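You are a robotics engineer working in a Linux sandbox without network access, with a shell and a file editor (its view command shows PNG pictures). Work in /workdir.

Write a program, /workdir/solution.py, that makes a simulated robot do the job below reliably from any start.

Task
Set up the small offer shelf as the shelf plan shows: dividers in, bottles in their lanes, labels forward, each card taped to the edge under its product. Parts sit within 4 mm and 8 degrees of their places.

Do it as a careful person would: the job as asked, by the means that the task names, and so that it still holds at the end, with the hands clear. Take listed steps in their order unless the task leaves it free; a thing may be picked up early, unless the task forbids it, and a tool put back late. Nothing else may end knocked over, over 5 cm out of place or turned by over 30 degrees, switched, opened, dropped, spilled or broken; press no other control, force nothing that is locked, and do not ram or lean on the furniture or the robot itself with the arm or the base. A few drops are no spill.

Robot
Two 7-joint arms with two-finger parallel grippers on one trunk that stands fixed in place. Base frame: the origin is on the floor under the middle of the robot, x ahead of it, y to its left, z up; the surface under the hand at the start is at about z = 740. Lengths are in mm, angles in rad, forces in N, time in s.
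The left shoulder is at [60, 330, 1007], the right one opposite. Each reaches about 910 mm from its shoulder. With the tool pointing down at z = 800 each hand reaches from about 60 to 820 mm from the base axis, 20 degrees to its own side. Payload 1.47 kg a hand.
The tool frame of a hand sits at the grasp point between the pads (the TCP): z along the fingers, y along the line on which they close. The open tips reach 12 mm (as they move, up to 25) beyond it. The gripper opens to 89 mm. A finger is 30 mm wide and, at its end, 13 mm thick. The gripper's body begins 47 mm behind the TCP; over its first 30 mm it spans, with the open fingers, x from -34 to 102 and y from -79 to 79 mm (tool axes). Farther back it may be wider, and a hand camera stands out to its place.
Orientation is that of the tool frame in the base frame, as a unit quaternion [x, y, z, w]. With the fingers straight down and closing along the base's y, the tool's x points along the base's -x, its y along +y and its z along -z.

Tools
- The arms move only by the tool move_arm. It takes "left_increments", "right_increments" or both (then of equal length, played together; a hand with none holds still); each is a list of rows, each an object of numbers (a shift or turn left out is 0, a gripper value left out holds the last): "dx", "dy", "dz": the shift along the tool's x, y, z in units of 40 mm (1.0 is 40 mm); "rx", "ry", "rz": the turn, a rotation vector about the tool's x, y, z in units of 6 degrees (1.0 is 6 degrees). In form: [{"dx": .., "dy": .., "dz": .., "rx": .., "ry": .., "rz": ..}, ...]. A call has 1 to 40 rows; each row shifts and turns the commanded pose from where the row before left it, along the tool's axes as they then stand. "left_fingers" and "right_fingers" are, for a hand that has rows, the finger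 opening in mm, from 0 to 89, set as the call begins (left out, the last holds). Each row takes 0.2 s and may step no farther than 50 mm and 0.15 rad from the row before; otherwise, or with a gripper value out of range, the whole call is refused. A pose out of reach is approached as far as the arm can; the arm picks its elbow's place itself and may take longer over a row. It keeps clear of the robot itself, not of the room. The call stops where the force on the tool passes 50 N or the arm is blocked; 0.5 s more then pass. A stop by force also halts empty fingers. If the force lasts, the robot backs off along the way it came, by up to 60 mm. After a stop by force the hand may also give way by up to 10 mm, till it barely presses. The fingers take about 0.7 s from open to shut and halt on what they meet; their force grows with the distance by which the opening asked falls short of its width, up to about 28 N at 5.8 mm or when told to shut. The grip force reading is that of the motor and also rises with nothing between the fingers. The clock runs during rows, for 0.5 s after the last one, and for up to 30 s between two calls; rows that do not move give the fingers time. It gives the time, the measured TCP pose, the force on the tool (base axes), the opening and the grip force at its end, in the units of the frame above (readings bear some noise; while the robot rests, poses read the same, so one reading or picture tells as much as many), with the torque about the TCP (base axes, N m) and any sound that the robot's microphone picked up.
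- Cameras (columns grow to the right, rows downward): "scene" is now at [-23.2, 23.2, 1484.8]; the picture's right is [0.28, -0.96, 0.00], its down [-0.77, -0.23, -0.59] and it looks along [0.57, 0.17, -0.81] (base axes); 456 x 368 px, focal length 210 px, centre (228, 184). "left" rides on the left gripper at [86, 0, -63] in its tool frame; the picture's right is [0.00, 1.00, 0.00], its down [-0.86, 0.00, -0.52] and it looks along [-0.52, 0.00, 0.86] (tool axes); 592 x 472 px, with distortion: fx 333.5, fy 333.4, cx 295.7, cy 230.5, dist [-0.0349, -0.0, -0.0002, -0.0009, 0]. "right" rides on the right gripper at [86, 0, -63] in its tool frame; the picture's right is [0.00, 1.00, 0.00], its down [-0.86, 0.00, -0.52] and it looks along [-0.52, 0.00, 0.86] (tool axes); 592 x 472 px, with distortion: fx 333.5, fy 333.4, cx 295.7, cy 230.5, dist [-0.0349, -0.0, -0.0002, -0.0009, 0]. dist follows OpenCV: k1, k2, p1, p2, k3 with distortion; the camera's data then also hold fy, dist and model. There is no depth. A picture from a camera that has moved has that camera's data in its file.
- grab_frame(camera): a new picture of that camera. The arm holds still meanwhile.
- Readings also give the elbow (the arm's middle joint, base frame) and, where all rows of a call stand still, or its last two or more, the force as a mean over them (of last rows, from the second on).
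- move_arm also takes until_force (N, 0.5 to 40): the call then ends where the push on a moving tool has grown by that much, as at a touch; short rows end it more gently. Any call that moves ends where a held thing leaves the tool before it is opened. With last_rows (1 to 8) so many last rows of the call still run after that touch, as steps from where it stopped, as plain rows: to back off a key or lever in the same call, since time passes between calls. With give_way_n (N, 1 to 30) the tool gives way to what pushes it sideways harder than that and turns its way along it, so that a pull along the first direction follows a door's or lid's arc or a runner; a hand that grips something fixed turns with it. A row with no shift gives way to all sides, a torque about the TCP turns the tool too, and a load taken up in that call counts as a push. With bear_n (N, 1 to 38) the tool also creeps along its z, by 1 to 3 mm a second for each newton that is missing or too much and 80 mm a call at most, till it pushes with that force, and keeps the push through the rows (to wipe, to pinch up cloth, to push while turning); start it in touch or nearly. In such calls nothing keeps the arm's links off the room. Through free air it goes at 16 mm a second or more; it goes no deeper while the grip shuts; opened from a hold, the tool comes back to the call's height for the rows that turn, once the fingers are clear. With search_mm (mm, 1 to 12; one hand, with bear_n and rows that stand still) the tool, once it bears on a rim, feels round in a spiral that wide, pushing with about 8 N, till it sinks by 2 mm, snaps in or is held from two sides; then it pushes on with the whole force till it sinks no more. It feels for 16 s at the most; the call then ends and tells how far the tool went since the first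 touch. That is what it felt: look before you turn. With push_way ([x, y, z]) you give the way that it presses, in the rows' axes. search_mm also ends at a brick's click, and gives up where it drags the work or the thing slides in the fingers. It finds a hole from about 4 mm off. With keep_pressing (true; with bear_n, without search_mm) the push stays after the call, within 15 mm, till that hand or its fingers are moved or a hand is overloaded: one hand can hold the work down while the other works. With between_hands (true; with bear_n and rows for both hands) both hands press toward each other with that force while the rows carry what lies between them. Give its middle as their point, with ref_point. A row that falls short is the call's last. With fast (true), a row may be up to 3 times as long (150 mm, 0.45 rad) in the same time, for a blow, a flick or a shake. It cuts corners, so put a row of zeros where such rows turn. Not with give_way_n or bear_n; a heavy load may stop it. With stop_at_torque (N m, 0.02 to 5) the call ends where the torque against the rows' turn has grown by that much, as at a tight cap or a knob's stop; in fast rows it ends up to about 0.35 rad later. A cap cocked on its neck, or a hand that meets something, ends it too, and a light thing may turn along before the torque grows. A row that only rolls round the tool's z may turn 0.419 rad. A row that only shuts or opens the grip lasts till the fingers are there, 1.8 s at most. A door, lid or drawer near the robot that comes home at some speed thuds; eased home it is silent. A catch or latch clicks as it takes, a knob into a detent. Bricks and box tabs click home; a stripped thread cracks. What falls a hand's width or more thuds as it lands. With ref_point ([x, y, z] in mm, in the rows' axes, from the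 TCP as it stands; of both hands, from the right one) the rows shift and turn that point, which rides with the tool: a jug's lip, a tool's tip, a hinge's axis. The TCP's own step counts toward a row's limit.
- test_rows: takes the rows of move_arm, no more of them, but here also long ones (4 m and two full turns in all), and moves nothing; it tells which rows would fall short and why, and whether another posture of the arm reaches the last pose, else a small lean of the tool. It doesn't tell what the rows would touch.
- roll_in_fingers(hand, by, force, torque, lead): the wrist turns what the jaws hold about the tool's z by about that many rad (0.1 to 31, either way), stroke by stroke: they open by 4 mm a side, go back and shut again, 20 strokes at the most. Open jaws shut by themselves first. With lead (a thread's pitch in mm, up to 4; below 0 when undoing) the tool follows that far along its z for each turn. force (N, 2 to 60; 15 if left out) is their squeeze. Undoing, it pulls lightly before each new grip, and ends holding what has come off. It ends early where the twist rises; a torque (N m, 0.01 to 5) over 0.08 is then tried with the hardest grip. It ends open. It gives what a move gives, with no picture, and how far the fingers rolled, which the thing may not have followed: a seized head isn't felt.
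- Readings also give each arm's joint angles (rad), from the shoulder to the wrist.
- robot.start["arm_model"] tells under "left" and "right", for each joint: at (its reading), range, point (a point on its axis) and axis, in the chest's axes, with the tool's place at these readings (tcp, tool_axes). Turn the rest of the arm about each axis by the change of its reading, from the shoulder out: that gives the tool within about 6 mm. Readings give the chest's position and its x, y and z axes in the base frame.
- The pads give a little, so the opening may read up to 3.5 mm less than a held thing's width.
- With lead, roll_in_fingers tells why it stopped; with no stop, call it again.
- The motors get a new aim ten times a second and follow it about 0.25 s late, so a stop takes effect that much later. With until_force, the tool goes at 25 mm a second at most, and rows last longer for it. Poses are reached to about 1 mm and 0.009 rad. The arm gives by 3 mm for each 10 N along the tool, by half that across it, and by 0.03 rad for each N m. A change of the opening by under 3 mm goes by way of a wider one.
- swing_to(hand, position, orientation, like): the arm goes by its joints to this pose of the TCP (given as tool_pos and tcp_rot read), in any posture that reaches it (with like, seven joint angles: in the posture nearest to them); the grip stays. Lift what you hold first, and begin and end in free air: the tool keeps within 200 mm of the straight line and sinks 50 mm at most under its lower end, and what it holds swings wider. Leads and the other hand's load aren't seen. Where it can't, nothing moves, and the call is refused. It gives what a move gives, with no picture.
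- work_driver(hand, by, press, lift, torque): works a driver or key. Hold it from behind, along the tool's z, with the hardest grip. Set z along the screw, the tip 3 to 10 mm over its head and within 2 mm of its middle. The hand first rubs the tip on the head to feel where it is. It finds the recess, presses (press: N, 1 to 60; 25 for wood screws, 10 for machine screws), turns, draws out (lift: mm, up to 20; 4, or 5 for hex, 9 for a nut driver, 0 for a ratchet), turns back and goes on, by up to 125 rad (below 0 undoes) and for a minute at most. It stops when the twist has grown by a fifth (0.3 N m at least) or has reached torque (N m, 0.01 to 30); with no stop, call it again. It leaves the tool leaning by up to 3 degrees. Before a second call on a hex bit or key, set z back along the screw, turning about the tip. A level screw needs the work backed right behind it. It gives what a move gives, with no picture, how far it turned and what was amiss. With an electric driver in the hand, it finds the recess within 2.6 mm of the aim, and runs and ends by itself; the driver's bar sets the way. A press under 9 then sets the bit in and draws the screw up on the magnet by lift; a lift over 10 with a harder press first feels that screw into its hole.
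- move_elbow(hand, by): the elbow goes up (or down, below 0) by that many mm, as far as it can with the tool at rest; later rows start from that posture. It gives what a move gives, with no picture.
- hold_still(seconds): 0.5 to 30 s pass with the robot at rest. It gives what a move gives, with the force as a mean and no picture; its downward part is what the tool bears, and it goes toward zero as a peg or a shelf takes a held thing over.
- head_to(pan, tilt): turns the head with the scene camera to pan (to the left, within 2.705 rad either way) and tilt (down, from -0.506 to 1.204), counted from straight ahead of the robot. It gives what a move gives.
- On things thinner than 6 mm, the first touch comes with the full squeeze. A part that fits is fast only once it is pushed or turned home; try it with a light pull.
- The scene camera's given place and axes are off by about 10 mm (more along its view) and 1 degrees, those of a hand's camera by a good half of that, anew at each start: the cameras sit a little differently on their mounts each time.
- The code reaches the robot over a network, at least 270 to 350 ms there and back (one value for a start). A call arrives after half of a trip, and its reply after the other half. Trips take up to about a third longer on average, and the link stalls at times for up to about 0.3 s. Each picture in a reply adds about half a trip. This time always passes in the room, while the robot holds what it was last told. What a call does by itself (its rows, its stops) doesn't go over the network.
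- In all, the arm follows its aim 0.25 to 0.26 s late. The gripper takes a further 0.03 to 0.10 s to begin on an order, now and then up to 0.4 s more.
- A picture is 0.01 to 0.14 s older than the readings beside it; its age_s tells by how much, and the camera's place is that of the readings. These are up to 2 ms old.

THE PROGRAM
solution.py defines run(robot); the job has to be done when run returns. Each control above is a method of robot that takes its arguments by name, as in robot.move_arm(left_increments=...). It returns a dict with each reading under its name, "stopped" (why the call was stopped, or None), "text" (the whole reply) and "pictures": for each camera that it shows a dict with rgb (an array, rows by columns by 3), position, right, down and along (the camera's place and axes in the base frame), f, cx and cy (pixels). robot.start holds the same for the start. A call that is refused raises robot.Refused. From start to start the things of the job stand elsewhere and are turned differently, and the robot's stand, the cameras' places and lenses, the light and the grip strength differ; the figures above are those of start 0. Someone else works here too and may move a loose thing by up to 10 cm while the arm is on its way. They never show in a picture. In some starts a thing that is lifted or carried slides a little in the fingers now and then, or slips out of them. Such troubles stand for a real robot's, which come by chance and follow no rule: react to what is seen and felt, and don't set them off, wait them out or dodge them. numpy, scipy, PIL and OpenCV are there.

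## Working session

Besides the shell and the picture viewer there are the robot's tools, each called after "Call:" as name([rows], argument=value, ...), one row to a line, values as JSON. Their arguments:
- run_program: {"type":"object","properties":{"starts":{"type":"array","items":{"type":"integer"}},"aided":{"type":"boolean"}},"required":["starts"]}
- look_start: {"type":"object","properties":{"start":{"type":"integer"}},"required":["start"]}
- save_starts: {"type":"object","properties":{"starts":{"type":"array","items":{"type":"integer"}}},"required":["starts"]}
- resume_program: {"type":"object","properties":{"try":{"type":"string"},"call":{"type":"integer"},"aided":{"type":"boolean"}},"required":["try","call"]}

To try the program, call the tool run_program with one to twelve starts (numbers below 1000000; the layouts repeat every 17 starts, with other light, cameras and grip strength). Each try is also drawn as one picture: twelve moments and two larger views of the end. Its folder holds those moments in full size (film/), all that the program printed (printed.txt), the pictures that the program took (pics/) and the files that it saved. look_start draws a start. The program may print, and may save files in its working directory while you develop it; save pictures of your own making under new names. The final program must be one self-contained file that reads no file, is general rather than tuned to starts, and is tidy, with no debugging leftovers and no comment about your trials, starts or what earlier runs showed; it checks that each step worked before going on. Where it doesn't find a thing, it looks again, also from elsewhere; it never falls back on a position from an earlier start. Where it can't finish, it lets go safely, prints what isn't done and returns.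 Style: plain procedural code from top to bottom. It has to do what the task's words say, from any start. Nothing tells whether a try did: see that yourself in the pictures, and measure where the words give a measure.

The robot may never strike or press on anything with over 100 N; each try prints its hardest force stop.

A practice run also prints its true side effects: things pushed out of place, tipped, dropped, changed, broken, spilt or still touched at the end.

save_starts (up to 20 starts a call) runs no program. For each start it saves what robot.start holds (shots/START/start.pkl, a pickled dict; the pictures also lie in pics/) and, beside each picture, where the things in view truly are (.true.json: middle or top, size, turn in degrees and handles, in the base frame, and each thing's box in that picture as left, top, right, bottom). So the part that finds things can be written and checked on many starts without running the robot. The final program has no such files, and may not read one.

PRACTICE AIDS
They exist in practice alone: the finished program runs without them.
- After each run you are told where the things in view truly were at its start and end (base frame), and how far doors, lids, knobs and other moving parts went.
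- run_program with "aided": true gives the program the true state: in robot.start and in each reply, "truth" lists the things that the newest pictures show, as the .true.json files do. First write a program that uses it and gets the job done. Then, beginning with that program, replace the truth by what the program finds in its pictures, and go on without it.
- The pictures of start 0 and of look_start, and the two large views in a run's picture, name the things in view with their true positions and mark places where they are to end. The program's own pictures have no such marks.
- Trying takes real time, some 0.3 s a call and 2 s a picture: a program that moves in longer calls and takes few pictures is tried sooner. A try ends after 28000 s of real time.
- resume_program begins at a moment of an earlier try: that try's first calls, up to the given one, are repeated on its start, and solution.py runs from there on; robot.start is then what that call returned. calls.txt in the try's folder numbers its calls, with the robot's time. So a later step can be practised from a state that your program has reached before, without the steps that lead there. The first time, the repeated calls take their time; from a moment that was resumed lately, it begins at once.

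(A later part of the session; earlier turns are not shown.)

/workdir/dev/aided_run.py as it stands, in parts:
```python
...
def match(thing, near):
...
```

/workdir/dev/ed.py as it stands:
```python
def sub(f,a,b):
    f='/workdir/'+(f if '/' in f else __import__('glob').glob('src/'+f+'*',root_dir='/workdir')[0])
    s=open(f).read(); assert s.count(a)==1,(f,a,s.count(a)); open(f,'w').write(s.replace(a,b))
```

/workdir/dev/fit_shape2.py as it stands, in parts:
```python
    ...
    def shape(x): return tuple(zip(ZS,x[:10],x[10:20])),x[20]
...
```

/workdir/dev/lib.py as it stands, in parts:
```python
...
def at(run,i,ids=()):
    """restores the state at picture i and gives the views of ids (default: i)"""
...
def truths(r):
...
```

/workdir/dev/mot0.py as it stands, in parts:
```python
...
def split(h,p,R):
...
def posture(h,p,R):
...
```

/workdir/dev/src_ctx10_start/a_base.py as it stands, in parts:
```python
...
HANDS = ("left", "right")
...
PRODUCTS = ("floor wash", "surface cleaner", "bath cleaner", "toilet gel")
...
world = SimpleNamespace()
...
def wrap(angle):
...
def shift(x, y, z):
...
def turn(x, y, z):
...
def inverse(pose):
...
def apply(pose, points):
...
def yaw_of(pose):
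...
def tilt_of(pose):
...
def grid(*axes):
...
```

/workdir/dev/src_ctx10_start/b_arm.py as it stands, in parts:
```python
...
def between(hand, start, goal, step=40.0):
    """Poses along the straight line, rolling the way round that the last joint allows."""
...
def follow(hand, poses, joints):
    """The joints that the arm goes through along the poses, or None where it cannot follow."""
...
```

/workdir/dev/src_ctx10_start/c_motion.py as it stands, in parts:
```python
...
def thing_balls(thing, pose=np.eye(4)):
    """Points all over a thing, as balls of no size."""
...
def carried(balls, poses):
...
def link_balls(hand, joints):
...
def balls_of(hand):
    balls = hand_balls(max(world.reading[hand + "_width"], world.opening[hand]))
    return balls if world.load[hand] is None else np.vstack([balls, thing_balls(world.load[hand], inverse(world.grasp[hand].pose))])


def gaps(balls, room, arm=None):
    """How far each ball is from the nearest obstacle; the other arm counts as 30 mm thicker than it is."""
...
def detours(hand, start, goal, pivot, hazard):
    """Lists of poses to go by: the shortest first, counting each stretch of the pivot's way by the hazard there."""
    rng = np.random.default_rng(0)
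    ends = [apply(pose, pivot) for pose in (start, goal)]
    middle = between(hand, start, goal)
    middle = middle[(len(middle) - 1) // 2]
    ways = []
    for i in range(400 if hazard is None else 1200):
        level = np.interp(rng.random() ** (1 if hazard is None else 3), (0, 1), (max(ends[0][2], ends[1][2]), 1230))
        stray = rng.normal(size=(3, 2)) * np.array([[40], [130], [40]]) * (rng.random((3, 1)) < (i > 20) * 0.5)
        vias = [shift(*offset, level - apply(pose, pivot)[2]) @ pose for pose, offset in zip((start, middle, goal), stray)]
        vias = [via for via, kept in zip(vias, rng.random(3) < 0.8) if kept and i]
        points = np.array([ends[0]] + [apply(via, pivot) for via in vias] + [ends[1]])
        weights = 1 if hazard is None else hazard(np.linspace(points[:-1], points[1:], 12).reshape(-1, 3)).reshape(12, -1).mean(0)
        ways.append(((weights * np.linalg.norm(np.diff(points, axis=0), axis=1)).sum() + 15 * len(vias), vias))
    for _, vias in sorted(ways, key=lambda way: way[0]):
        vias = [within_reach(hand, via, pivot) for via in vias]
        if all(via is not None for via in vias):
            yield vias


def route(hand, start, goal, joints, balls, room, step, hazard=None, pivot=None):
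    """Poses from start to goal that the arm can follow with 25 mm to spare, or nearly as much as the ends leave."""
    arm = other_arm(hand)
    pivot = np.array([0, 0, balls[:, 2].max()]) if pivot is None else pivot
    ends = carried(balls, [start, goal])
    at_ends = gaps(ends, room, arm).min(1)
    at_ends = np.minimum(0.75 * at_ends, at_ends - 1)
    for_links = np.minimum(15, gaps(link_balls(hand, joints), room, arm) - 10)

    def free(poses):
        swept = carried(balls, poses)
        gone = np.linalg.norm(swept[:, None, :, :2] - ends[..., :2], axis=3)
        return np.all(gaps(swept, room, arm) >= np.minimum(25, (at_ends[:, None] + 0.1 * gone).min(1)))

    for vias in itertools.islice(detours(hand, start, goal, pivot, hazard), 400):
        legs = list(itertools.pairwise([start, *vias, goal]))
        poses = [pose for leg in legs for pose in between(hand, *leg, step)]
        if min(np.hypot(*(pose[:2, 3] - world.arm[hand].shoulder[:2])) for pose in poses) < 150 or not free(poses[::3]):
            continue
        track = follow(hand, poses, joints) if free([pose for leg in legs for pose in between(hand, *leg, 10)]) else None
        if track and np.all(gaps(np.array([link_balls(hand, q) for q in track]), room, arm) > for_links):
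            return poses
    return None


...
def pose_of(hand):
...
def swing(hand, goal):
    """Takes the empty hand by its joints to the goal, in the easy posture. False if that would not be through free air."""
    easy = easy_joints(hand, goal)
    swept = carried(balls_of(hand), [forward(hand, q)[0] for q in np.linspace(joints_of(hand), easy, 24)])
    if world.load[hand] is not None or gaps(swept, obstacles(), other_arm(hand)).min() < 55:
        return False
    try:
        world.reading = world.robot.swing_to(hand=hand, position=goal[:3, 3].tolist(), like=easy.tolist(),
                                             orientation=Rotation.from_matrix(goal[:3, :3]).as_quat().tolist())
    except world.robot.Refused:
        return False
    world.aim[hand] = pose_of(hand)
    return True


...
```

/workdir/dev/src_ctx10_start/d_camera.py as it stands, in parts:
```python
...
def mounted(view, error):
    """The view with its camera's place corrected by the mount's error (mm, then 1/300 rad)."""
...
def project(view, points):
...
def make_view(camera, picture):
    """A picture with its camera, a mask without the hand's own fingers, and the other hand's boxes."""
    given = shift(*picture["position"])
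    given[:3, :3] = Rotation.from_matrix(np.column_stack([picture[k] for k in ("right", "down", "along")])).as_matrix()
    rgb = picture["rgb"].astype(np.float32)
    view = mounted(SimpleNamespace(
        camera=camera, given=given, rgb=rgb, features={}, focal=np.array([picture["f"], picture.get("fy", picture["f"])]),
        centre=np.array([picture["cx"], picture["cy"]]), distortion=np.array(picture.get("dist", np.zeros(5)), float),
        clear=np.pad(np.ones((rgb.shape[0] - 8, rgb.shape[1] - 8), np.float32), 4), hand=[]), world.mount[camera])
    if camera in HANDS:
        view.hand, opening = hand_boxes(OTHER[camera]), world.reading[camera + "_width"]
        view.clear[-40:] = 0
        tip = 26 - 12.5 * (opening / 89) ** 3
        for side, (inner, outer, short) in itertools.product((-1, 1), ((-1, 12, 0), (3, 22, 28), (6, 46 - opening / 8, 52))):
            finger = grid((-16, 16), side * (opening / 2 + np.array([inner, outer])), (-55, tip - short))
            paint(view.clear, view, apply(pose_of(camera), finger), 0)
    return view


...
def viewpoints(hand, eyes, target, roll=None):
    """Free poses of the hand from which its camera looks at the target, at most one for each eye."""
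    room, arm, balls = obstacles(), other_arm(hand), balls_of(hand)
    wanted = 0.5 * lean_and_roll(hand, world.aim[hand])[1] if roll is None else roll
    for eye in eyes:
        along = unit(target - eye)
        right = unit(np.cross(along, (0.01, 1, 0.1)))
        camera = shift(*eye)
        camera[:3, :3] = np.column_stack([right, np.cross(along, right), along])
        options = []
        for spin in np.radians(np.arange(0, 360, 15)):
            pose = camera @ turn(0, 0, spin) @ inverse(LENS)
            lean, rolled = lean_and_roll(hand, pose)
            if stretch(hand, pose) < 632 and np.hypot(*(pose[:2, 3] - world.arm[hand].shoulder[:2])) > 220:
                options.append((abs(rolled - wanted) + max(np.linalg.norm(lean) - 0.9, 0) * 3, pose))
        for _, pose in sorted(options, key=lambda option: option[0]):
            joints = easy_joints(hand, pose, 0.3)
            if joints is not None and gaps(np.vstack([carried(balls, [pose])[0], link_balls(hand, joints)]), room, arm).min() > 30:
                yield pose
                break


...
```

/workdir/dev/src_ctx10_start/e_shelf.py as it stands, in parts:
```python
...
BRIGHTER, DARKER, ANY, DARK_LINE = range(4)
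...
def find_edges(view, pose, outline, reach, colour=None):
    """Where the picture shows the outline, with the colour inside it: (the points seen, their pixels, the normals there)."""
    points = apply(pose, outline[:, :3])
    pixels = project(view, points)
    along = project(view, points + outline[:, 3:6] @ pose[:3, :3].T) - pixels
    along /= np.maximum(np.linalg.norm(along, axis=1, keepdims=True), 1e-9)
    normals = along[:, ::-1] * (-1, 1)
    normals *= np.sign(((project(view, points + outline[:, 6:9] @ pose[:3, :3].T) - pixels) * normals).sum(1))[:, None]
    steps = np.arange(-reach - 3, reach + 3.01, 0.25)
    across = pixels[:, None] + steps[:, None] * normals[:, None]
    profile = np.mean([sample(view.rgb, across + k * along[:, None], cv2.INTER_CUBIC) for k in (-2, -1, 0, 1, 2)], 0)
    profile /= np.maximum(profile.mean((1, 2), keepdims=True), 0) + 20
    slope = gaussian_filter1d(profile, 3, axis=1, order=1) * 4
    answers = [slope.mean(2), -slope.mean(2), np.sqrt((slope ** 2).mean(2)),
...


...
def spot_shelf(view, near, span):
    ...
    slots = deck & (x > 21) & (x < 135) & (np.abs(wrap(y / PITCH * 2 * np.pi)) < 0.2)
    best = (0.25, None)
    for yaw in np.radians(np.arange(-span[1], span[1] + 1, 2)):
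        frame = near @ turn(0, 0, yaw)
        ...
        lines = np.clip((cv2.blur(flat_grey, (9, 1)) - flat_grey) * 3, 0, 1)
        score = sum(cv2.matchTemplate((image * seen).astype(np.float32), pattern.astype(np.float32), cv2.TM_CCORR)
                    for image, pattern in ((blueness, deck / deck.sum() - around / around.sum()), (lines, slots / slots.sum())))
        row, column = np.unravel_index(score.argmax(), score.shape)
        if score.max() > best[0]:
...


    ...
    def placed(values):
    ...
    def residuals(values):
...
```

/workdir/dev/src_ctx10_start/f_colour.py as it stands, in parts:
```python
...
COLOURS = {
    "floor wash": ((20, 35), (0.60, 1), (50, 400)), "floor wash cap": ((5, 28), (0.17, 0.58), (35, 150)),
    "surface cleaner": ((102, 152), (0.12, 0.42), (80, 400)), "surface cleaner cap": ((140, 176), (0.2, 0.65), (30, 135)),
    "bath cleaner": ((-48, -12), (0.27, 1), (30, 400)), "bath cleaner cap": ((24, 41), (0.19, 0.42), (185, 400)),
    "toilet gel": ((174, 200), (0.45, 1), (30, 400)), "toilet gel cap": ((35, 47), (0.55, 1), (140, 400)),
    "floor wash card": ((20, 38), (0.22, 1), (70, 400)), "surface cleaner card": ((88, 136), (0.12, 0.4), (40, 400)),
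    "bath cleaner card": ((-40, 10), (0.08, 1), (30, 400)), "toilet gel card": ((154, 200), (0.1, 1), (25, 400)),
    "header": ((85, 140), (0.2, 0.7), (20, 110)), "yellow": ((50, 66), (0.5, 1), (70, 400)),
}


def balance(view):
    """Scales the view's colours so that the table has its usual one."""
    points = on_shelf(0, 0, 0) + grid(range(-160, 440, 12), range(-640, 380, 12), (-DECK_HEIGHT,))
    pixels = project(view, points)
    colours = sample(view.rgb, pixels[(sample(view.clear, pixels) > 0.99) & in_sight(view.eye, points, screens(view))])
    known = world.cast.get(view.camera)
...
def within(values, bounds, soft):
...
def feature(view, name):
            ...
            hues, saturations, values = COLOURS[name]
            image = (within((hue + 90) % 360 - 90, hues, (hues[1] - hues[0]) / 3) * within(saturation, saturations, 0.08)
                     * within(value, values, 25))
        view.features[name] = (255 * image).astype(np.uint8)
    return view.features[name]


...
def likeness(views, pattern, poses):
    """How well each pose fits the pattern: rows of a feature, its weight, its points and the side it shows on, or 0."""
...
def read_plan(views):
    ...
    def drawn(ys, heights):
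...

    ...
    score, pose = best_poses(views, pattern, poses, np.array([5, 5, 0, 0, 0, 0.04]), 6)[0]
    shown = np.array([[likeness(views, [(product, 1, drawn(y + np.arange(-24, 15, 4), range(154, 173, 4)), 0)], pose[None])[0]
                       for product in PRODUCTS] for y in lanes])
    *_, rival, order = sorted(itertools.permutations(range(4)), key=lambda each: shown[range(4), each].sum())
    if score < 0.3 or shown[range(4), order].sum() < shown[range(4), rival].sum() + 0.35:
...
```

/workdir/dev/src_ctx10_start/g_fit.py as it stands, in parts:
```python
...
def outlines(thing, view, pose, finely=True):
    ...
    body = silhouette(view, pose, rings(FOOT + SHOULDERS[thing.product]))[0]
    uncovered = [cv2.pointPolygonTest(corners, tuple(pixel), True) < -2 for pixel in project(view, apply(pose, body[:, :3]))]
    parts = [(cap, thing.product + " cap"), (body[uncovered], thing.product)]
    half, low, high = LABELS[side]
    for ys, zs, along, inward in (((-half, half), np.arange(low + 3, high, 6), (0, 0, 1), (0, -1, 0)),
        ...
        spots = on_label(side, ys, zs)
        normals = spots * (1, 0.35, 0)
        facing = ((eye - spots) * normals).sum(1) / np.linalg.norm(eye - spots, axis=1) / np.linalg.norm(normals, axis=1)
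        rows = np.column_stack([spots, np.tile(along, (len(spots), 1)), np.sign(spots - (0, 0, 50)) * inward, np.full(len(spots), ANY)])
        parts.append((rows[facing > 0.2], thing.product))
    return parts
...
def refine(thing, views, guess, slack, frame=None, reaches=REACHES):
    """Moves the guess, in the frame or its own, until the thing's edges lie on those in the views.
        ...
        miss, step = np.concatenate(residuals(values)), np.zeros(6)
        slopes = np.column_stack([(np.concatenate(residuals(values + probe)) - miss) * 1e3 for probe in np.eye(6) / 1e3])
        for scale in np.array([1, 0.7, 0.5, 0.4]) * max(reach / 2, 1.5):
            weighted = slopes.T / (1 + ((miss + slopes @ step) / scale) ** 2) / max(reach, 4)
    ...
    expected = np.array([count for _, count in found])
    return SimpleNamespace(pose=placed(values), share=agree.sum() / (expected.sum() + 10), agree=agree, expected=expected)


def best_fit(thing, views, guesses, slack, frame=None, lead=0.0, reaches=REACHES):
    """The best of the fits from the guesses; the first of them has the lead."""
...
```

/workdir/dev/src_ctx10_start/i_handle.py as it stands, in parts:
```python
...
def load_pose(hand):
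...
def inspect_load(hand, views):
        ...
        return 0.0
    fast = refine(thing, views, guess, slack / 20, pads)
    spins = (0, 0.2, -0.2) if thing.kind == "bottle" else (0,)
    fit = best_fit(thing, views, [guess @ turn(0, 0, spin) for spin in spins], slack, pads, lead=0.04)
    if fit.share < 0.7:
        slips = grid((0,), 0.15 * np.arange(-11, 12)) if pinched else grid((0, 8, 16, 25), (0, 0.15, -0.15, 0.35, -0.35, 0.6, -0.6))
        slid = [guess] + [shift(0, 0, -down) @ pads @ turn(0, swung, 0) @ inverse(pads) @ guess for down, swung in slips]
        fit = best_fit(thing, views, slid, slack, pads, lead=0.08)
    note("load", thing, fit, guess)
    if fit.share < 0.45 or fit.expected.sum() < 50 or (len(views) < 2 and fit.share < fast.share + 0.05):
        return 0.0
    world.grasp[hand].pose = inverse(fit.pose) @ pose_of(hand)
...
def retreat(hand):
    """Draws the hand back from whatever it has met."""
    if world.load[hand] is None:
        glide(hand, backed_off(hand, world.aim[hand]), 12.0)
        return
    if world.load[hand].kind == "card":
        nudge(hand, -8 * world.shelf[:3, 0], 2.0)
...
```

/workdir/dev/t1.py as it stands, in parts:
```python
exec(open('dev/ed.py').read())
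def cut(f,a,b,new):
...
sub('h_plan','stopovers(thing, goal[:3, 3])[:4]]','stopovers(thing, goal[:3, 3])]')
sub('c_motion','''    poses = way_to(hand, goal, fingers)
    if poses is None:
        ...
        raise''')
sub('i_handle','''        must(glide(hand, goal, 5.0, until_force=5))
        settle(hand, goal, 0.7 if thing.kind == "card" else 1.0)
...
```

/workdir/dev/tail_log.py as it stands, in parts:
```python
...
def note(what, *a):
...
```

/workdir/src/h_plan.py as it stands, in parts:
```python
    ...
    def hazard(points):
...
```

View /workdir/pics/a.png

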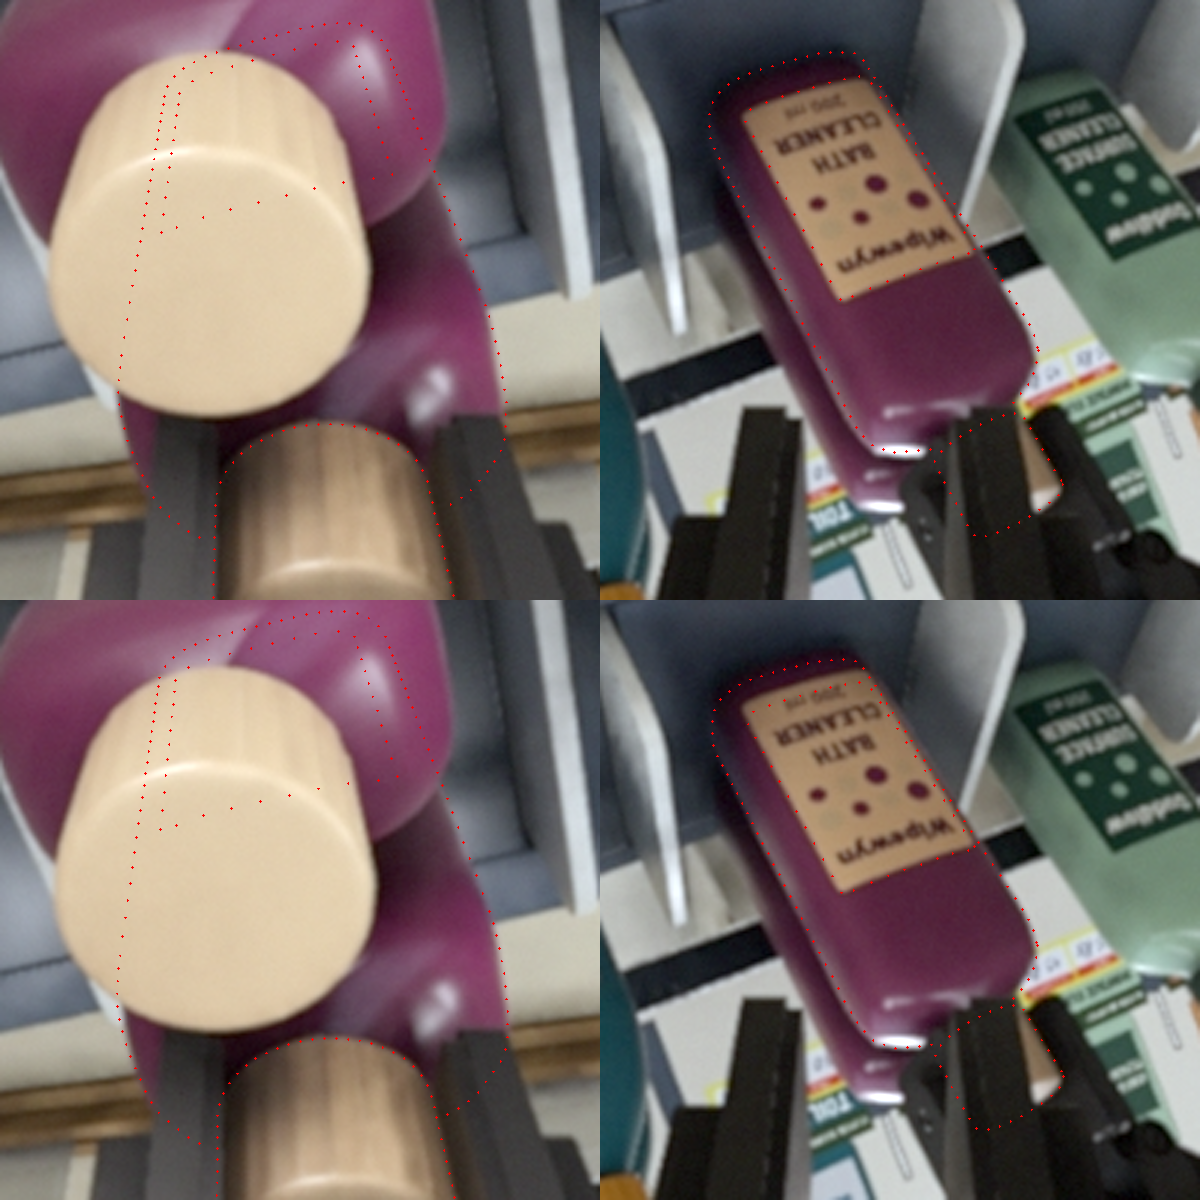

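```bash
cd /workdir; export OMP_NUM_THREADS=1 OPENBLAS_NUM_THREADS=1; cat > dev/t_load.py <<'E'
exec(open('dev/lib.py').read())
import re
part=int(sys.argv[1]); res=[]
runs=[r[5:] for r in sorted(glob.glob('runs/030_*')+glob.glob('runs/029_*')+glob.glob('runs/026_*'))][part::2]
for run in runs:
    for l in open('runs/%s/moves.txt'%run):
        m=re.match(r'## v(\d+) load (.*?) bottle (\d\.\d\d) \[(.*?)\]',l)
        if not m: continue
        i=int(m[1]); n=len(m[4].split()); vs=at(run,i,list(range(i-n+1,i+1))); r=vs[-1].rec
        hand=next(h for h in HANDS if world.load[h] is not None); t=world.load[hand]; guess=load_pose(hand)
        tt=[x for v in vs for x in truths(v.rec) if t.product+' bottle' in x['name']]
        if not tt: continue
        tt=min(tt,key=lambda x:np.linalg.norm(x['centre']-apply(guess,(0,0,76.5))))
        pads=pose_of(hand)@shift(0,0,13); slack=np.array([20,0.7,20,0.3,0.3,0.3])
        F={}
        F['fast']=refine(t,vs,guess,slack/20,pads)
        F['near']=refine(t,vs,guess,np.array([2,.7,2,.012,.012,.04]),pads,(3,3,2,2))
        F['nearl']=refine(t,vs,guess,slack,pads,(3,3,2,2))
        F['loose']=best_fit(t,vs,[guess@turn(0,0,s) for s in (0,.2,-.2)],slack,pads,lead=.04)
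        F['guess']=SimpleNamespace(pose=guess,share=0)
        res.append((run,i,n,r['tag'][2],tt,{k:(f.pose,f.share) for k,f in F.items()}))
    pickle.dump(res,open('/tmp/load%d.pkl'%part,'wb'))
E
(python3 dev/t_load.py 0 & python3 dev/t_load.py 1; wait) 2>&1 | tail -5
cat > /tmp/b.py <<'E'
exec(open('dev/lib.py').read())
res=sum([pickle.load(open('/tmp/load%d.pkl'%p,'rb')) for p in (0,1)],[])
def err(p,tt):
    d=apply(p,(0,0,76.5))-tt['centre']; return np.hypot(*d[:2]), abs(np.degrees(tilt_of(p))-tt['tilt']), abs(np.degrees(wrap(2*(yaw_of(p)-np.pi/2-np.radians(tt['yaw'])))/2))
rules={k:(lambda F,k=k:F[k][0]) for k in ('guess','fast','near','nearl','loose')}
for base in ('near','nearl','fast'):
  for m in (.02,.05,.08): rules['%s+%.2f'%(base,m)]=lambda F,m=m,base=base: F['loose'][0] if F['loose'][1]>F[base][1]+m else F[base][0]
for n in (2,1):
    R=[r for r in res if r[2]==n and r[4]['tilt']<20]; print('views',n,len(R))
    for k,f in rules.items():
        E=np.array([err(f(r[5]),r[4]) for r in R]); print('  %-11s'%k,'mean',E.mean(0).round(2).tolist(),'n>2mm',(E[:,0]>2).sum(),'n>3mm',(E[:,0]>3).sum(),'tilt>1.5',(E[:,1]>1.5).sum(),'yaw>3',(E[:,2]>3).sum(),'max',E.max(0))
E
python3 /tmp/b.py
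```

```text
views 2 442
  guess       mean [0.83, 0.37, 0.56] n>2mm 5 n>3mm 4 tilt>1.5 6 yaw>3 6 max [3.6 2.  5.1]
  fast        mean [0.85, 0.45, 0.53] n>2mm 5 n>3mm 4 tilt>1.5 4 yaw>3 4 max [3.9 1.9 4. ]
  near        mean [0.89, 0.41, 0.57] n>2mm 6 n>3mm 4 tilt>1.5 4 yaw>3 0 max [3.9 1.9 2.6]
  nearl       mean [0.9, 0.45, 0.65] n>2mm 9 n>3mm 4 tilt>1.5 3 yaw>3 0 max [4.  1.8 2.9]
  loose       mean [0.91, 0.45, 0.65] n>2mm 12 n>3mm 6 tilt>1.5 5 yaw>3 0 max [3.9 2.5 2.7]
  near+0.02   mean [0.9, 0.42, 0.58] n>2mm 6 n>3mm 4 tilt>1.5 5 yaw>3 0 max [3.9 1.8 2.7]
  near+0.05   mean [0.89, 0.41, 0.58] n>2mm 6 n>3mm 4 tilt>1.5 5 yaw>3 0 max [3.9 1.8 2.7]
  near+0.08   mean [0.88, 0.41, 0.57] n>2mm 6 n>3mm 4 tilt>1.5 4 yaw>3 0 max [3.9 1.9 2.6]
  nearl+0.02  mean [0.9, 0.44, 0.65] n>2mm 8 n>3mm 4 tilt>1.5 3 yaw>3 0 max [4.  1.8 2.9]
  nearl+0.05  mean [0.9, 0.44, 0.65] n>2mm 8 n>3mm 4 tilt>1.5 3 yaw>3 0 max [4.  1.8 2.9]
  nearl+0.08  mean [0.9, 0.44, 0.65] n>2mm 8 n>3mm 4 tilt>1.5 3 yaw>3 0 max [4.  1.8 2.9]
  fast+0.02   mean [0.88, 0.43, 0.57] n>2mm 7 n>3mm 4 tilt>1.5 4 yaw>3 0 max [3.9 1.8 2.7]
  fast+0.05   mean [0.88, 0.44, 0.53] n>2mm 7 n>3mm 4 tilt>1.5 5 yaw>3 0 max [3.9 1.8 2.7]
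  fast+0.08   mean [0.87, 0.45, 0.52] n>2mm 7 n>3mm 4 tilt>1.5 5 yaw>3 0 max [3.9 1.9 2.7]
views 1 8
  guess       mean [1.24, 0.97, 1.05] n>2mm 1 n>3mm 1 tilt>1.5 2 yaw>3 1 max [3.5 3.7 4.7]
  fast        mean [1.24, 0.96, 1.03] n>2mm 2 n>3mm 1 tilt>1.5 1 yaw>3 1 max [3.5 3.8 4.6]
  near        mean [1.2, 1.0, 0.97] n>2mm 1 n>3mm 1 tilt>1.5 2 yaw>3 1 max [3.5 3.8 4.7]
  nearl       mean [1.33, 0.97, 2.08] n>2mm 1 n>3mm 1 tilt>1.5 2 yaw>3 2 max [3.5 3.5 7.7]
  loose       mean [2.71, 1.59, 2.47] n>2mm 4 n>3mm 3 tilt>1.5 4 yaw>3 3 max [7.5 5.5 7.6]
  near+0.02   mean [1.15, 1.24, 1.57] n>2mm 1 n>3mm 1 tilt>1.5 3 yaw>3 2 max [3.5 3.8 4.9]
  near+0.05   mean [1.2, 1.0, 0.97] n>2mm 1 n>3mm 1 tilt>1.5 2 yaw>3 1 max [3.5 3.8 4.7]
  near+0.08   mean [1.2, 1.0, 0.97] n>2mm 1 n>3mm 1 tilt>1.5 2 yaw>3 1 max [3.5 3.8 4.7]
  nearl+0.02  mean [1.33, 0.97, 2.08] n>2mm 1 n>3mm 1 tilt>1.5 2 yaw>3 2 max [3.5 3.5 7.7]
  nearl+0.05  mean [1.33, 0.97, 2.08] n>2mm 1 n>3mm 1 tilt>1.5 2 yaw>3 2 max [3.5 3.5 7.7]
  nearl+0.08  mean [1.33, 0.97, 2.08] n>2mm 1 n>3mm 1 tilt>1.5 2 yaw>3 2 max [3.5 3.5 7.7]
  fast+0.02   mean [1.62, 0.73, 1.06] n>2mm 2 n>3mm 2 tilt>1.5 2 yaw>3 1 max [4.4 2.1 4.9]
  fast+0.05   mean [1.6, 0.74, 1.09] n>2mm 2 n>3mm 2 tilt>1.5 2 yaw>3 1 max [4.4 2.1 4.9]
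  fast+0.08   mean [1.24, 0.96, 1.03] n>2mm 2 n>3mm 1 tilt>1.5 1 yaw>3 1 max [3.5 3.8 4.6]
```

```bash
cd /workdir; export OMP_NUM_THREADS=1 OPENBLAS_NUM_THREADS=1; cp -r src dev/src_030; grep -l "cannot be pressed" runs/0[23]*/printed.txt; python3 - <<'E'
exec(open('dev/ed.py').read())
sub('i_handle','''    fast = refine(thing, views, guess, slack / 20, pads)
''','')
sub('i_handle','''        slips = grid((0,), 0.15 * np.arange(-11, 12)) if pinched else grid((0, 8, 16, 25), (0, 0.15, -0.15, 0.35, -0.35, 0.6, -0.6))
        slid = [guess] + [shift(0, 0, -down) @ pads @ turn(0, swung, 0) @ inverse(pads) @ guess for down, swung in slips]
        fit = best_fit(thing, views, slid, slack, pads, lead=0.08)
    note("load", thing, fit, guess)
    if fit.share < 0.45 or fit.expected.sum() < 50 or (len(views) < 2 and fit.share < fast.share + 0.05):
''','''        slips = (grid((0,), 0.15 * np.arange(-11, 12)) if pinched
                 else grid((0, 8, 16, 25), (0, 0.15, -0.15, 0.35, -0.35, 0.6, -0.6)))
        slid = [shift(0, 0, -down) @ pads @ turn(0, swung, 0) @ inverse(pads) @ guess for down, swung in slips]
        fit = best_fit(thing, views, [guess] + slid, slack, pads, lead=0.08)
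    if thing.kind == "bottle" or len(views) < 2:
        firm = refine(thing, views, guess, np.minimum(slack, (2, 0.7, 2, 0.012, 0.012, 0.04)), pads, (3, 3, 2, 2))
        fit = firm if firm.share > fit.share - 0.05 else fit
    note("load", thing, fit, guess)
    if fit.share < 0.45 or fit.expected.sum() < 50:
''')
# ---- c_motion
sub('c_motion','''    return balls if world.load[hand] is None else np.vstack([balls, thing_balls(world.load[hand], inverse(world.grasp[hand].pose))])
''','''    if world.load[hand] is None:
        return balls
    return np.vstack([balls, thing_balls(world.load[hand], inverse(world.grasp[hand].pose))])
''')
sub('c_motion','''        vias = [shift(*offset, level - apply(pose, pivot)[2]) @ pose for pose, offset in zip((start, middle, goal), stray)]
''','''        vias = [shift(*offset, level - apply(pose, pivot)[2]) @ pose
                for pose, offset in zip((start, middle, goal), stray)]
''')
sub('c_motion','''        weights = 1 if hazard is None else hazard(np.linspace(points[:-1], points[1:], 12).reshape(-1, 3)).reshape(12, -1).mean(0)
        ways.append(((weights * np.linalg.norm(np.diff(points, axis=0), axis=1)).sum() + 15 * len(vias), vias))
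''','''        lengths = np.linalg.norm(np.diff(points, axis=0), axis=1)
        if hazard is not None:
            lengths *= hazard(np.linspace(points[:-1], points[1:], 12).reshape(-1, 3)).reshape(12, -1).mean(0)
        ways.append((lengths.sum() + 15 * len(vias), vias))
''')
sub('c_motion','''        if min(np.hypot(*(pose[:2, 3] - world.arm[hand].shoulder[:2])) for pose in poses) < 150 or not free(poses[::3]):
            continue
        track = follow(hand, poses, joints) if free([pose for leg in legs for pose in between(hand, *leg, 10)]) else None
''','''        if min(np.hypot(*(pose[:2, 3] - world.arm[hand].shoulder[:2])) for pose in poses) < 150:
            continue
        if not free(poses[::3]) or not free([pose for leg in legs for pose in between(hand, *leg, 10)]):
            continue
        track = follow(hand, poses, joints)
''')
sub('c_motion','''    """Takes the empty hand by its joints to the goal, in the easy posture. False if that would not be through free air."""''',
'''    """Takes the empty hand by its joints to the goal, in the easy posture. False if the air is not free for that."""''')
# ---- d_camera
sub('d_camera','''    view = mounted(SimpleNamespace(
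        camera=camera, given=given, rgb=rgb, features={}, focal=np.array([picture["f"], picture.get("fy", picture["f"])]),
        centre=np.array([picture["cx"], picture["cy"]]), distortion=np.array(picture.get("dist", np.zeros(5)), float),
        clear=np.pad(np.ones((rgb.shape[0] - 8, rgb.shape[1] - 8), np.float32), 4), hand=[]), world.mount[camera])
''','''    view = SimpleNamespace(camera=camera, given=given, rgb=rgb, features={}, hand=[],
                           focal=np.array([picture["f"], picture.get("fy", picture["f"])]),
                           centre=np.array([picture["cx"], picture["cy"]]),
                           distortion=np.array(picture.get("dist", np.zeros(5)), float),
                           clear=np.pad(np.ones((rgb.shape[0] - 8, rgb.shape[1] - 8), np.float32), 4))
    view = mounted(view, world.mount[camera])
''')
sub('d_camera','''        for side, (inner, outer, short) in itertools.product((-1, 1), ((-1, 12, 0), (3, 22, 28), (6, 46 - opening / 8, 52))):
''','''        sections = (-1, 12, 0), (3, 22, 28), (6, 46 - opening / 8, 52)
        for side, (inner, outer, short) in itertools.product((-1, 1), sections):
''')
sub('d_camera','''            if joints is not None and gaps(np.vstack([carried(balls, [pose])[0], link_balls(hand, joints)]), room, arm).min() > 30:
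''','''            if joints is None:
                continue
            if gaps(np.vstack([carried(balls, [pose])[0], link_balls(hand, joints)]), room, arm).min() > 30:
''')
# ---- e_shelf
sub('e_shelf','''    """Where the picture shows the outline, with the colour inside it: (the points seen, their pixels, the normals there)."""''',
'''    """Where the picture shows the outline, with the colour inside it: the points seen, their pixels and normals."""''')
sub('e_shelf','''        score = sum(cv2.matchTemplate((image * seen).astype(np.float32), pattern.astype(np.float32), cv2.TM_CCORR)
                    for image, pattern in ((blueness, deck / deck.sum() - around / around.sum()), (lines, slots / slots.sum())))
''','''        score = sum(cv2.matchTemplate((image * seen).astype(np.float32), pattern.astype(np.float32), cv2.TM_CCORR)
                    for image, pattern in zip((blueness, lines), patterns))
''')
sub('e_shelf','''    best = (0.25, None)
''','''    patterns = deck / deck.sum() - around / around.sum(), slots / slots.sum()
    best = (0.25, None)
''')
# ---- f_colour
sub('f_colour','''    "floor wash": ((20, 35), (0.60, 1), (50, 400)), "floor wash cap": ((5, 28), (0.17, 0.58), (35, 150)),
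    "surface cleaner": ((102, 152), (0.12, 0.42), (80, 400)), "surface cleaner cap": ((140, 176), (0.2, 0.65), (30, 135)),
    "bath cleaner": ((-48, -12), (0.27, 1), (30, 400)), "bath cleaner cap": ((24, 41), (0.19, 0.42), (185, 400)),
    "toilet gel": ((174, 200), (0.45, 1), (30, 400)), "toilet gel cap": ((35, 47), (0.55, 1), (140, 400)),
    "floor wash card": ((20, 38), (0.22, 1), (70, 400)), "surface cleaner card": ((88, 136), (0.12, 0.4), (40, 400)),
    "bath cleaner card": ((-40, 10), (0.08, 1), (30, 400)), "toilet gel card": ((154, 200), (0.1, 1), (25, 400)),
    "header": ((85, 140), (0.2, 0.7), (20, 110)), "yellow": ((50, 66), (0.5, 1), (70, 400)),
''','''    "floor wash": ((20, 35), (0.60, 1), (50, 400)),
    "floor wash cap": ((5, 28), (0.17, 0.58), (35, 150)),
    "floor wash card": ((20, 38), (0.22, 1), (70, 400)),
    "surface cleaner": ((102, 152), (0.12, 0.42), (80, 400)),
    "surface cleaner cap": ((140, 176), (0.2, 0.65), (30, 135)),
    "surface cleaner card": ((88, 136), (0.12, 0.4), (40, 400)),
    "bath cleaner": ((-48, -12), (0.27, 1), (30, 400)),
    "bath cleaner cap": ((24, 41), (0.19, 0.42), (185, 400)),
    "bath cleaner card": ((-40, 10), (0.08, 1), (30, 400)),
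    "toilet gel": ((174, 200), (0.45, 1), (30, 400)),
    "toilet gel cap": ((35, 47), (0.55, 1), (140, 400)),
    "toilet gel card": ((154, 200), (0.1, 1), (25, 400)),
    "header": ((85, 140), (0.2, 0.7), (20, 110)),
    "yellow": ((50, 66), (0.5, 1), (70, 400)),
''')
sub('f_colour','''            image = (within((hue + 90) % 360 - 90, hues, (hues[1] - hues[0]) / 3) * within(saturation, saturations, 0.08)
                     * within(value, values, 25))
''','''            image = (within((hue + 90) % 360 - 90, hues, (hues[1] - hues[0]) / 3)
                     * within(saturation, saturations, 0.08) * within(value, values, 25))
''')
sub('f_colour','''    shown = np.array([[likeness(views, [(product, 1, drawn(y + np.arange(-24, 15, 4), range(154, 173, 4)), 0)], pose[None])[0]
                       for product in PRODUCTS] for y in lanes])
''','''    shoulders = [drawn(y + np.arange(-24, 15, 4), range(154, 173, 4)) for y in lanes]
    shown = np.array([[likeness(views, [(product, 1, points, 0)], pose[None])[0] for product in PRODUCTS]
                      for points in shoulders])
''')
# ---- g_fit
sub('g_fit','''    uncovered = [cv2.pointPolygonTest(corners, tuple(pixel), True) < -2 for pixel in project(view, apply(pose, body[:, :3]))]
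''','''    uncovered = [cv2.pointPolygonTest(corners, tuple(pixel), True) < -2
                 for pixel in project(view, apply(pose, body[:, :3]))]
''')
sub('g_fit','''        normals = spots * (1, 0.35, 0)
        facing = ((eye - spots) * normals).sum(1) / np.linalg.norm(eye - spots, axis=1) / np.linalg.norm(normals, axis=1)
        rows = np.column_stack([spots, np.tile(along, (len(spots), 1)), np.sign(spots - (0, 0, 50)) * inward, np.full(len(spots), ANY)])
''','''        ways, normals = eye - spots, spots * (1, 0.35, 0)
        facing = (ways * normals).sum(1) / np.linalg.norm(ways, axis=1) / np.linalg.norm(normals, axis=1)
        rows = np.column_stack([spots, np.tile(along, (len(spots), 1)), np.sign(spots - (0, 0, 50)) * inward,
                                np.full(len(spots), ANY)])
''')
sub('g_fit','''        slopes = np.column_stack([(np.concatenate(residuals(values + probe)) - miss) * 1e3 for probe in np.eye(6) / 1e3])
''','''        slopes = np.column_stack([np.concatenate(residuals(values + probe)) - miss for probe in np.eye(6) / 1e3]) * 1e3
''')
sub('g_fit','''    return SimpleNamespace(pose=placed(values), share=agree.sum() / (expected.sum() + 10), agree=agree, expected=expected)
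''','''    share = agree.sum() / (expected.sum() + 10)
    return SimpleNamespace(pose=placed(values), share=share, agree=agree, expected=expected)
''')
E
awk 'length>120 {print FILENAME":"FNR": "$0}' src/[h-j]_*.py
```

```text
runs/026_start42/printed.txt
src/h_plan.py:39:     return [grasp_at(shift(0, end * 46, -12) @ turn(-end * lean, 0, 0) @ turn(0, 0, spin), 5, 0.7 + (20 - play) / 40, play)
src/h_plan.py:40:             for end in (-1, 1) for lean in np.radians((40, 55, 68)) for spin in (np.pi / 2, -np.pi / 2) for play in (20.0, 12.0)]
src/h_plan.py:46:         return [grasp_at(shift(0, y, 6.8) @ turn(0, 0, spin), 0.9, (23 - play) / 20 + abs(y) / 30 - 4 * skew, play, skew=skew)
src/h_plan.py:50:         return face_grasps((0, -20, 20, -38, 38)) + face_grasps((0, -25, 25), (0, -15, 15), 3) + corner_grasps() if many else face_grasps()
src/h_plan.py:56:         options += [grasp_at(shift(0, 0, z) @ turn(0, 0, spin) @ turn(0, lean, 0) @ shift(0, 0, 2 + 8.5 * abs(np.cos(lean))), width,
src/h_plan.py:65:     """Grasps on a fallen divider that do not serve to set it into a slot: across its edges, or from an end or its foot."""
src/h_plan.py:67:                        @ shift(0, 0, 7.5 + 12 * abs(lean)), 55, (38 - abs(y)) / 20 + (16 - play) / 10 + 4 * abs(lean), play, felt=9.0)
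src/h_plan.py:71:                      for end in (-1, 1) for angle in np.radians((75, 100, 125, 145, 180)) for spin in (np.pi / 2, -np.pi / 2)]
src/h_plan.py:84:     """The level shift that takes a thing from under the shelf or its rail before it is lifted; a rack's slots are open-ended."""
src/h_plan.py:91:     balls, shelf = thing_balls(thing, place), as_room([box(world.shelf, (145 * aboard, -POST_HALF, -200), (151, POST_HALF, 200))])
src/h_plan.py:103:     leaned = within_reach(hand, pose, (0, 0, 30), (0, 1, 2, 3, 4), 640) if thing.kind == "divider" and stands(place) else None
src/h_plan.py:114:     poses += [shift(*(moved - pose)[:2, 3] * part, 2) @ pose for part in (0.3, 0.6, 1) if taking and distance(pose, moved) > LIFT[thing.kind] + 0.1]
src/h_plan.py:123:     strain = max(longest - 610, 0) / 50 + max(abs(joints[6]) - 2, 0) + 0.2 * abs(joints[4]) + 3 * max(0.3 - joints[5], 0)
src/h_plan.py:139:         spots = [slot_place(index) for index in (2, 1, 3, 0, 4)] + [slot_place(index) @ shift(0, 0, 12) for index in (1.5, 2.5, 0.5, 3.5)]
src/h_plan.py:148:             lying = upright(0, 0, height, 0) @ turn(0, np.pi / 2, 0) @ turn(0, 0, (height > 20) * np.pi / 2) @ shift(0, 0, -76)
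src/h_plan.py:151:     return [place for place in places if gaps(carried(balls, [shift(0, 0, 25) @ place]), room).min() > 12 * (thing.kind != "card")]
src/h_plan.py:179:         costs = costs_at(thing, thing.pose, options, True) + [4 + 3 * (OTHER[hand] not in inserting) for hand, _ in options]
src/h_plan.py:185:     """A measure of what the bottle's fall from given points would do: by its height, and by what it would fall on or behind."""
src/h_plan.py:195:         return 1 + np.maximum(height - 30, 0) / 30 * (1 + ((x > 135) & (np.abs(y) < 270))) + 10 * (nearness * below).sum(1)
src/h_plan.py:215:     costs = lengths + sum(np.linalg.norm(last - first, axis=1) * np.mean([hazard(part) for part in np.linspace(first, last, 8)], 0)
src/h_plan.py:216:                           for first, last in itertools.pairwise([spots, raised, aboard, np.broadcast_to(end, spots.shape)]))
src/h_plan.py:256:         if (buried.max() == buried[0] and over_table(middle + way, 45) and over_deck(middle + way) == (middle[2] > world.shelf[2, 3])
src/h_plan.py:264:     """Ways to slide a fallen thing under the shut fingertips, best first: the hand, its pose at the touch, and the shift."""
src/h_plan.py:267:     spots = grid((0,), (0, -22, 22, -40, 40), (-27.5, -14, -41)) if thing.kind == "divider" else grid((0,), (0,), (60, 35, 90))
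src/h_plan.py:268:     spots = apply(thing.pose, spots) + (0, 0, laid_flat(thing, thing.pose, middle)[2] @ (*MIDDLE[thing.kind], 1) - ground_under(middle))
src/h_plan.py:269:     leans = [np.zeros(3)] + [size * np.array([np.cos(way), np.sin(way), 0]) for size in (0.35, 0.7) for way in np.arange(8) * np.pi / 4]
src/h_plan.py:270:     tools = [(np.linalg.norm(lean), turn(*lean) @ turn(0, 0, spin) @ DOWN @ shift(0, 0, -25 - 14 * np.linalg.norm(lean)))
src/h_plan.py:278:         for _, _, pose in sorted(touches, key=lambda each: 2 * each[0] + np.linalg.norm(each[1]) / 30 - each[1] @ unit(way) / 40):
src/h_plan.py:293:         taking = carried(hand_balls(grasp.width + grasp.play), [grasp.pose, grasp.pose @ shift(0, 0, -30)]).reshape(-1, 4)
src/h_plan.py:294:         apart = (np.linalg.norm(taking[:, None, :3] - holding[:, :3], axis=2) - taking[:, None, 3] - holding[:, 3]).min()
src/h_plan.py:301:         for spot, yaw in itertools.product(grid((340, 420), (-120, 0, 120), (960, 1060)), np.radians(range(0, 360, 20))):
src/i_handle.py:34:     """Goes in along the fingers and shuts them on the thing at the place; the pads centre it and set it square to themselves."""
src/i_handle.py:46:         settle(hand, goal @ shift(0, 0, min(-short - 1.2, 0)) if stopped else goal, 0.7 if thing.kind == "card" else 1.0)
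src/i_handle.py:70:     """Slides a fallen thing that cannot be gripped out into the open, where it is looked for anew. False if it cannot."""
src/i_handle.py:120:         ways = ((way_to(hand, place @ world.grasp[hand].pose), grasp) for place, grasp in itertools.islice(meetings(hand, goal), 12))
src/i_handle.py:257:     """Takes the held thing over the roomiest spot that the hand gets to, turned as it was found, and lowers it until it touches."""
src/i_handle.py:261:     roomy = gaps(np.pad(spots + (0, 0, 80), ((0, 0), (0, 1))), obstacles()) - np.linalg.norm(spots - pose_of(hand)[:3, 3], axis=1) / 20
src/i_handle.py:264:     goals = (upright(*spot, yaw) @ found for spot in spots[np.argsort(-roomy)] if over_table(spot, 0) for yaw in (0, 1.6, -1.6, 3.1))
src/i_handle.py:265:     ways = (way_to(hand, goal) for goal in itertools.islice((goal for goal in goals if easy_joints(hand, goal) is not None), 8))
src/j_job.py:31:     places += [("bottle", product, bottle_place(lane, x)) for x in BOTTLE_DEPTHS for lane, product in enumerate(world.lanes)]
src/j_job.py:33:     world.places = [SimpleNamespace(kind=kind, product=product, pose=pose, failures=0) for kind, product, pose in places]
src/j_job.py:43:     return np.abs(apply(off, MIDDLE[thing.kind]) - MIDDLE[thing.kind]).max() < 3.2 and angle_between(off, np.eye(4)) < 0.1
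src/j_job.py:57:         if place.kind == "bottle" and any(each is move[2] for each in earlier for move in moves if each.product == place.product):
src/j_job.py:84:             if way_to(hand, start, grasp.width + grasp.play) is not None and (end is None or can_carry(hand, thing, grasp, end)):
```

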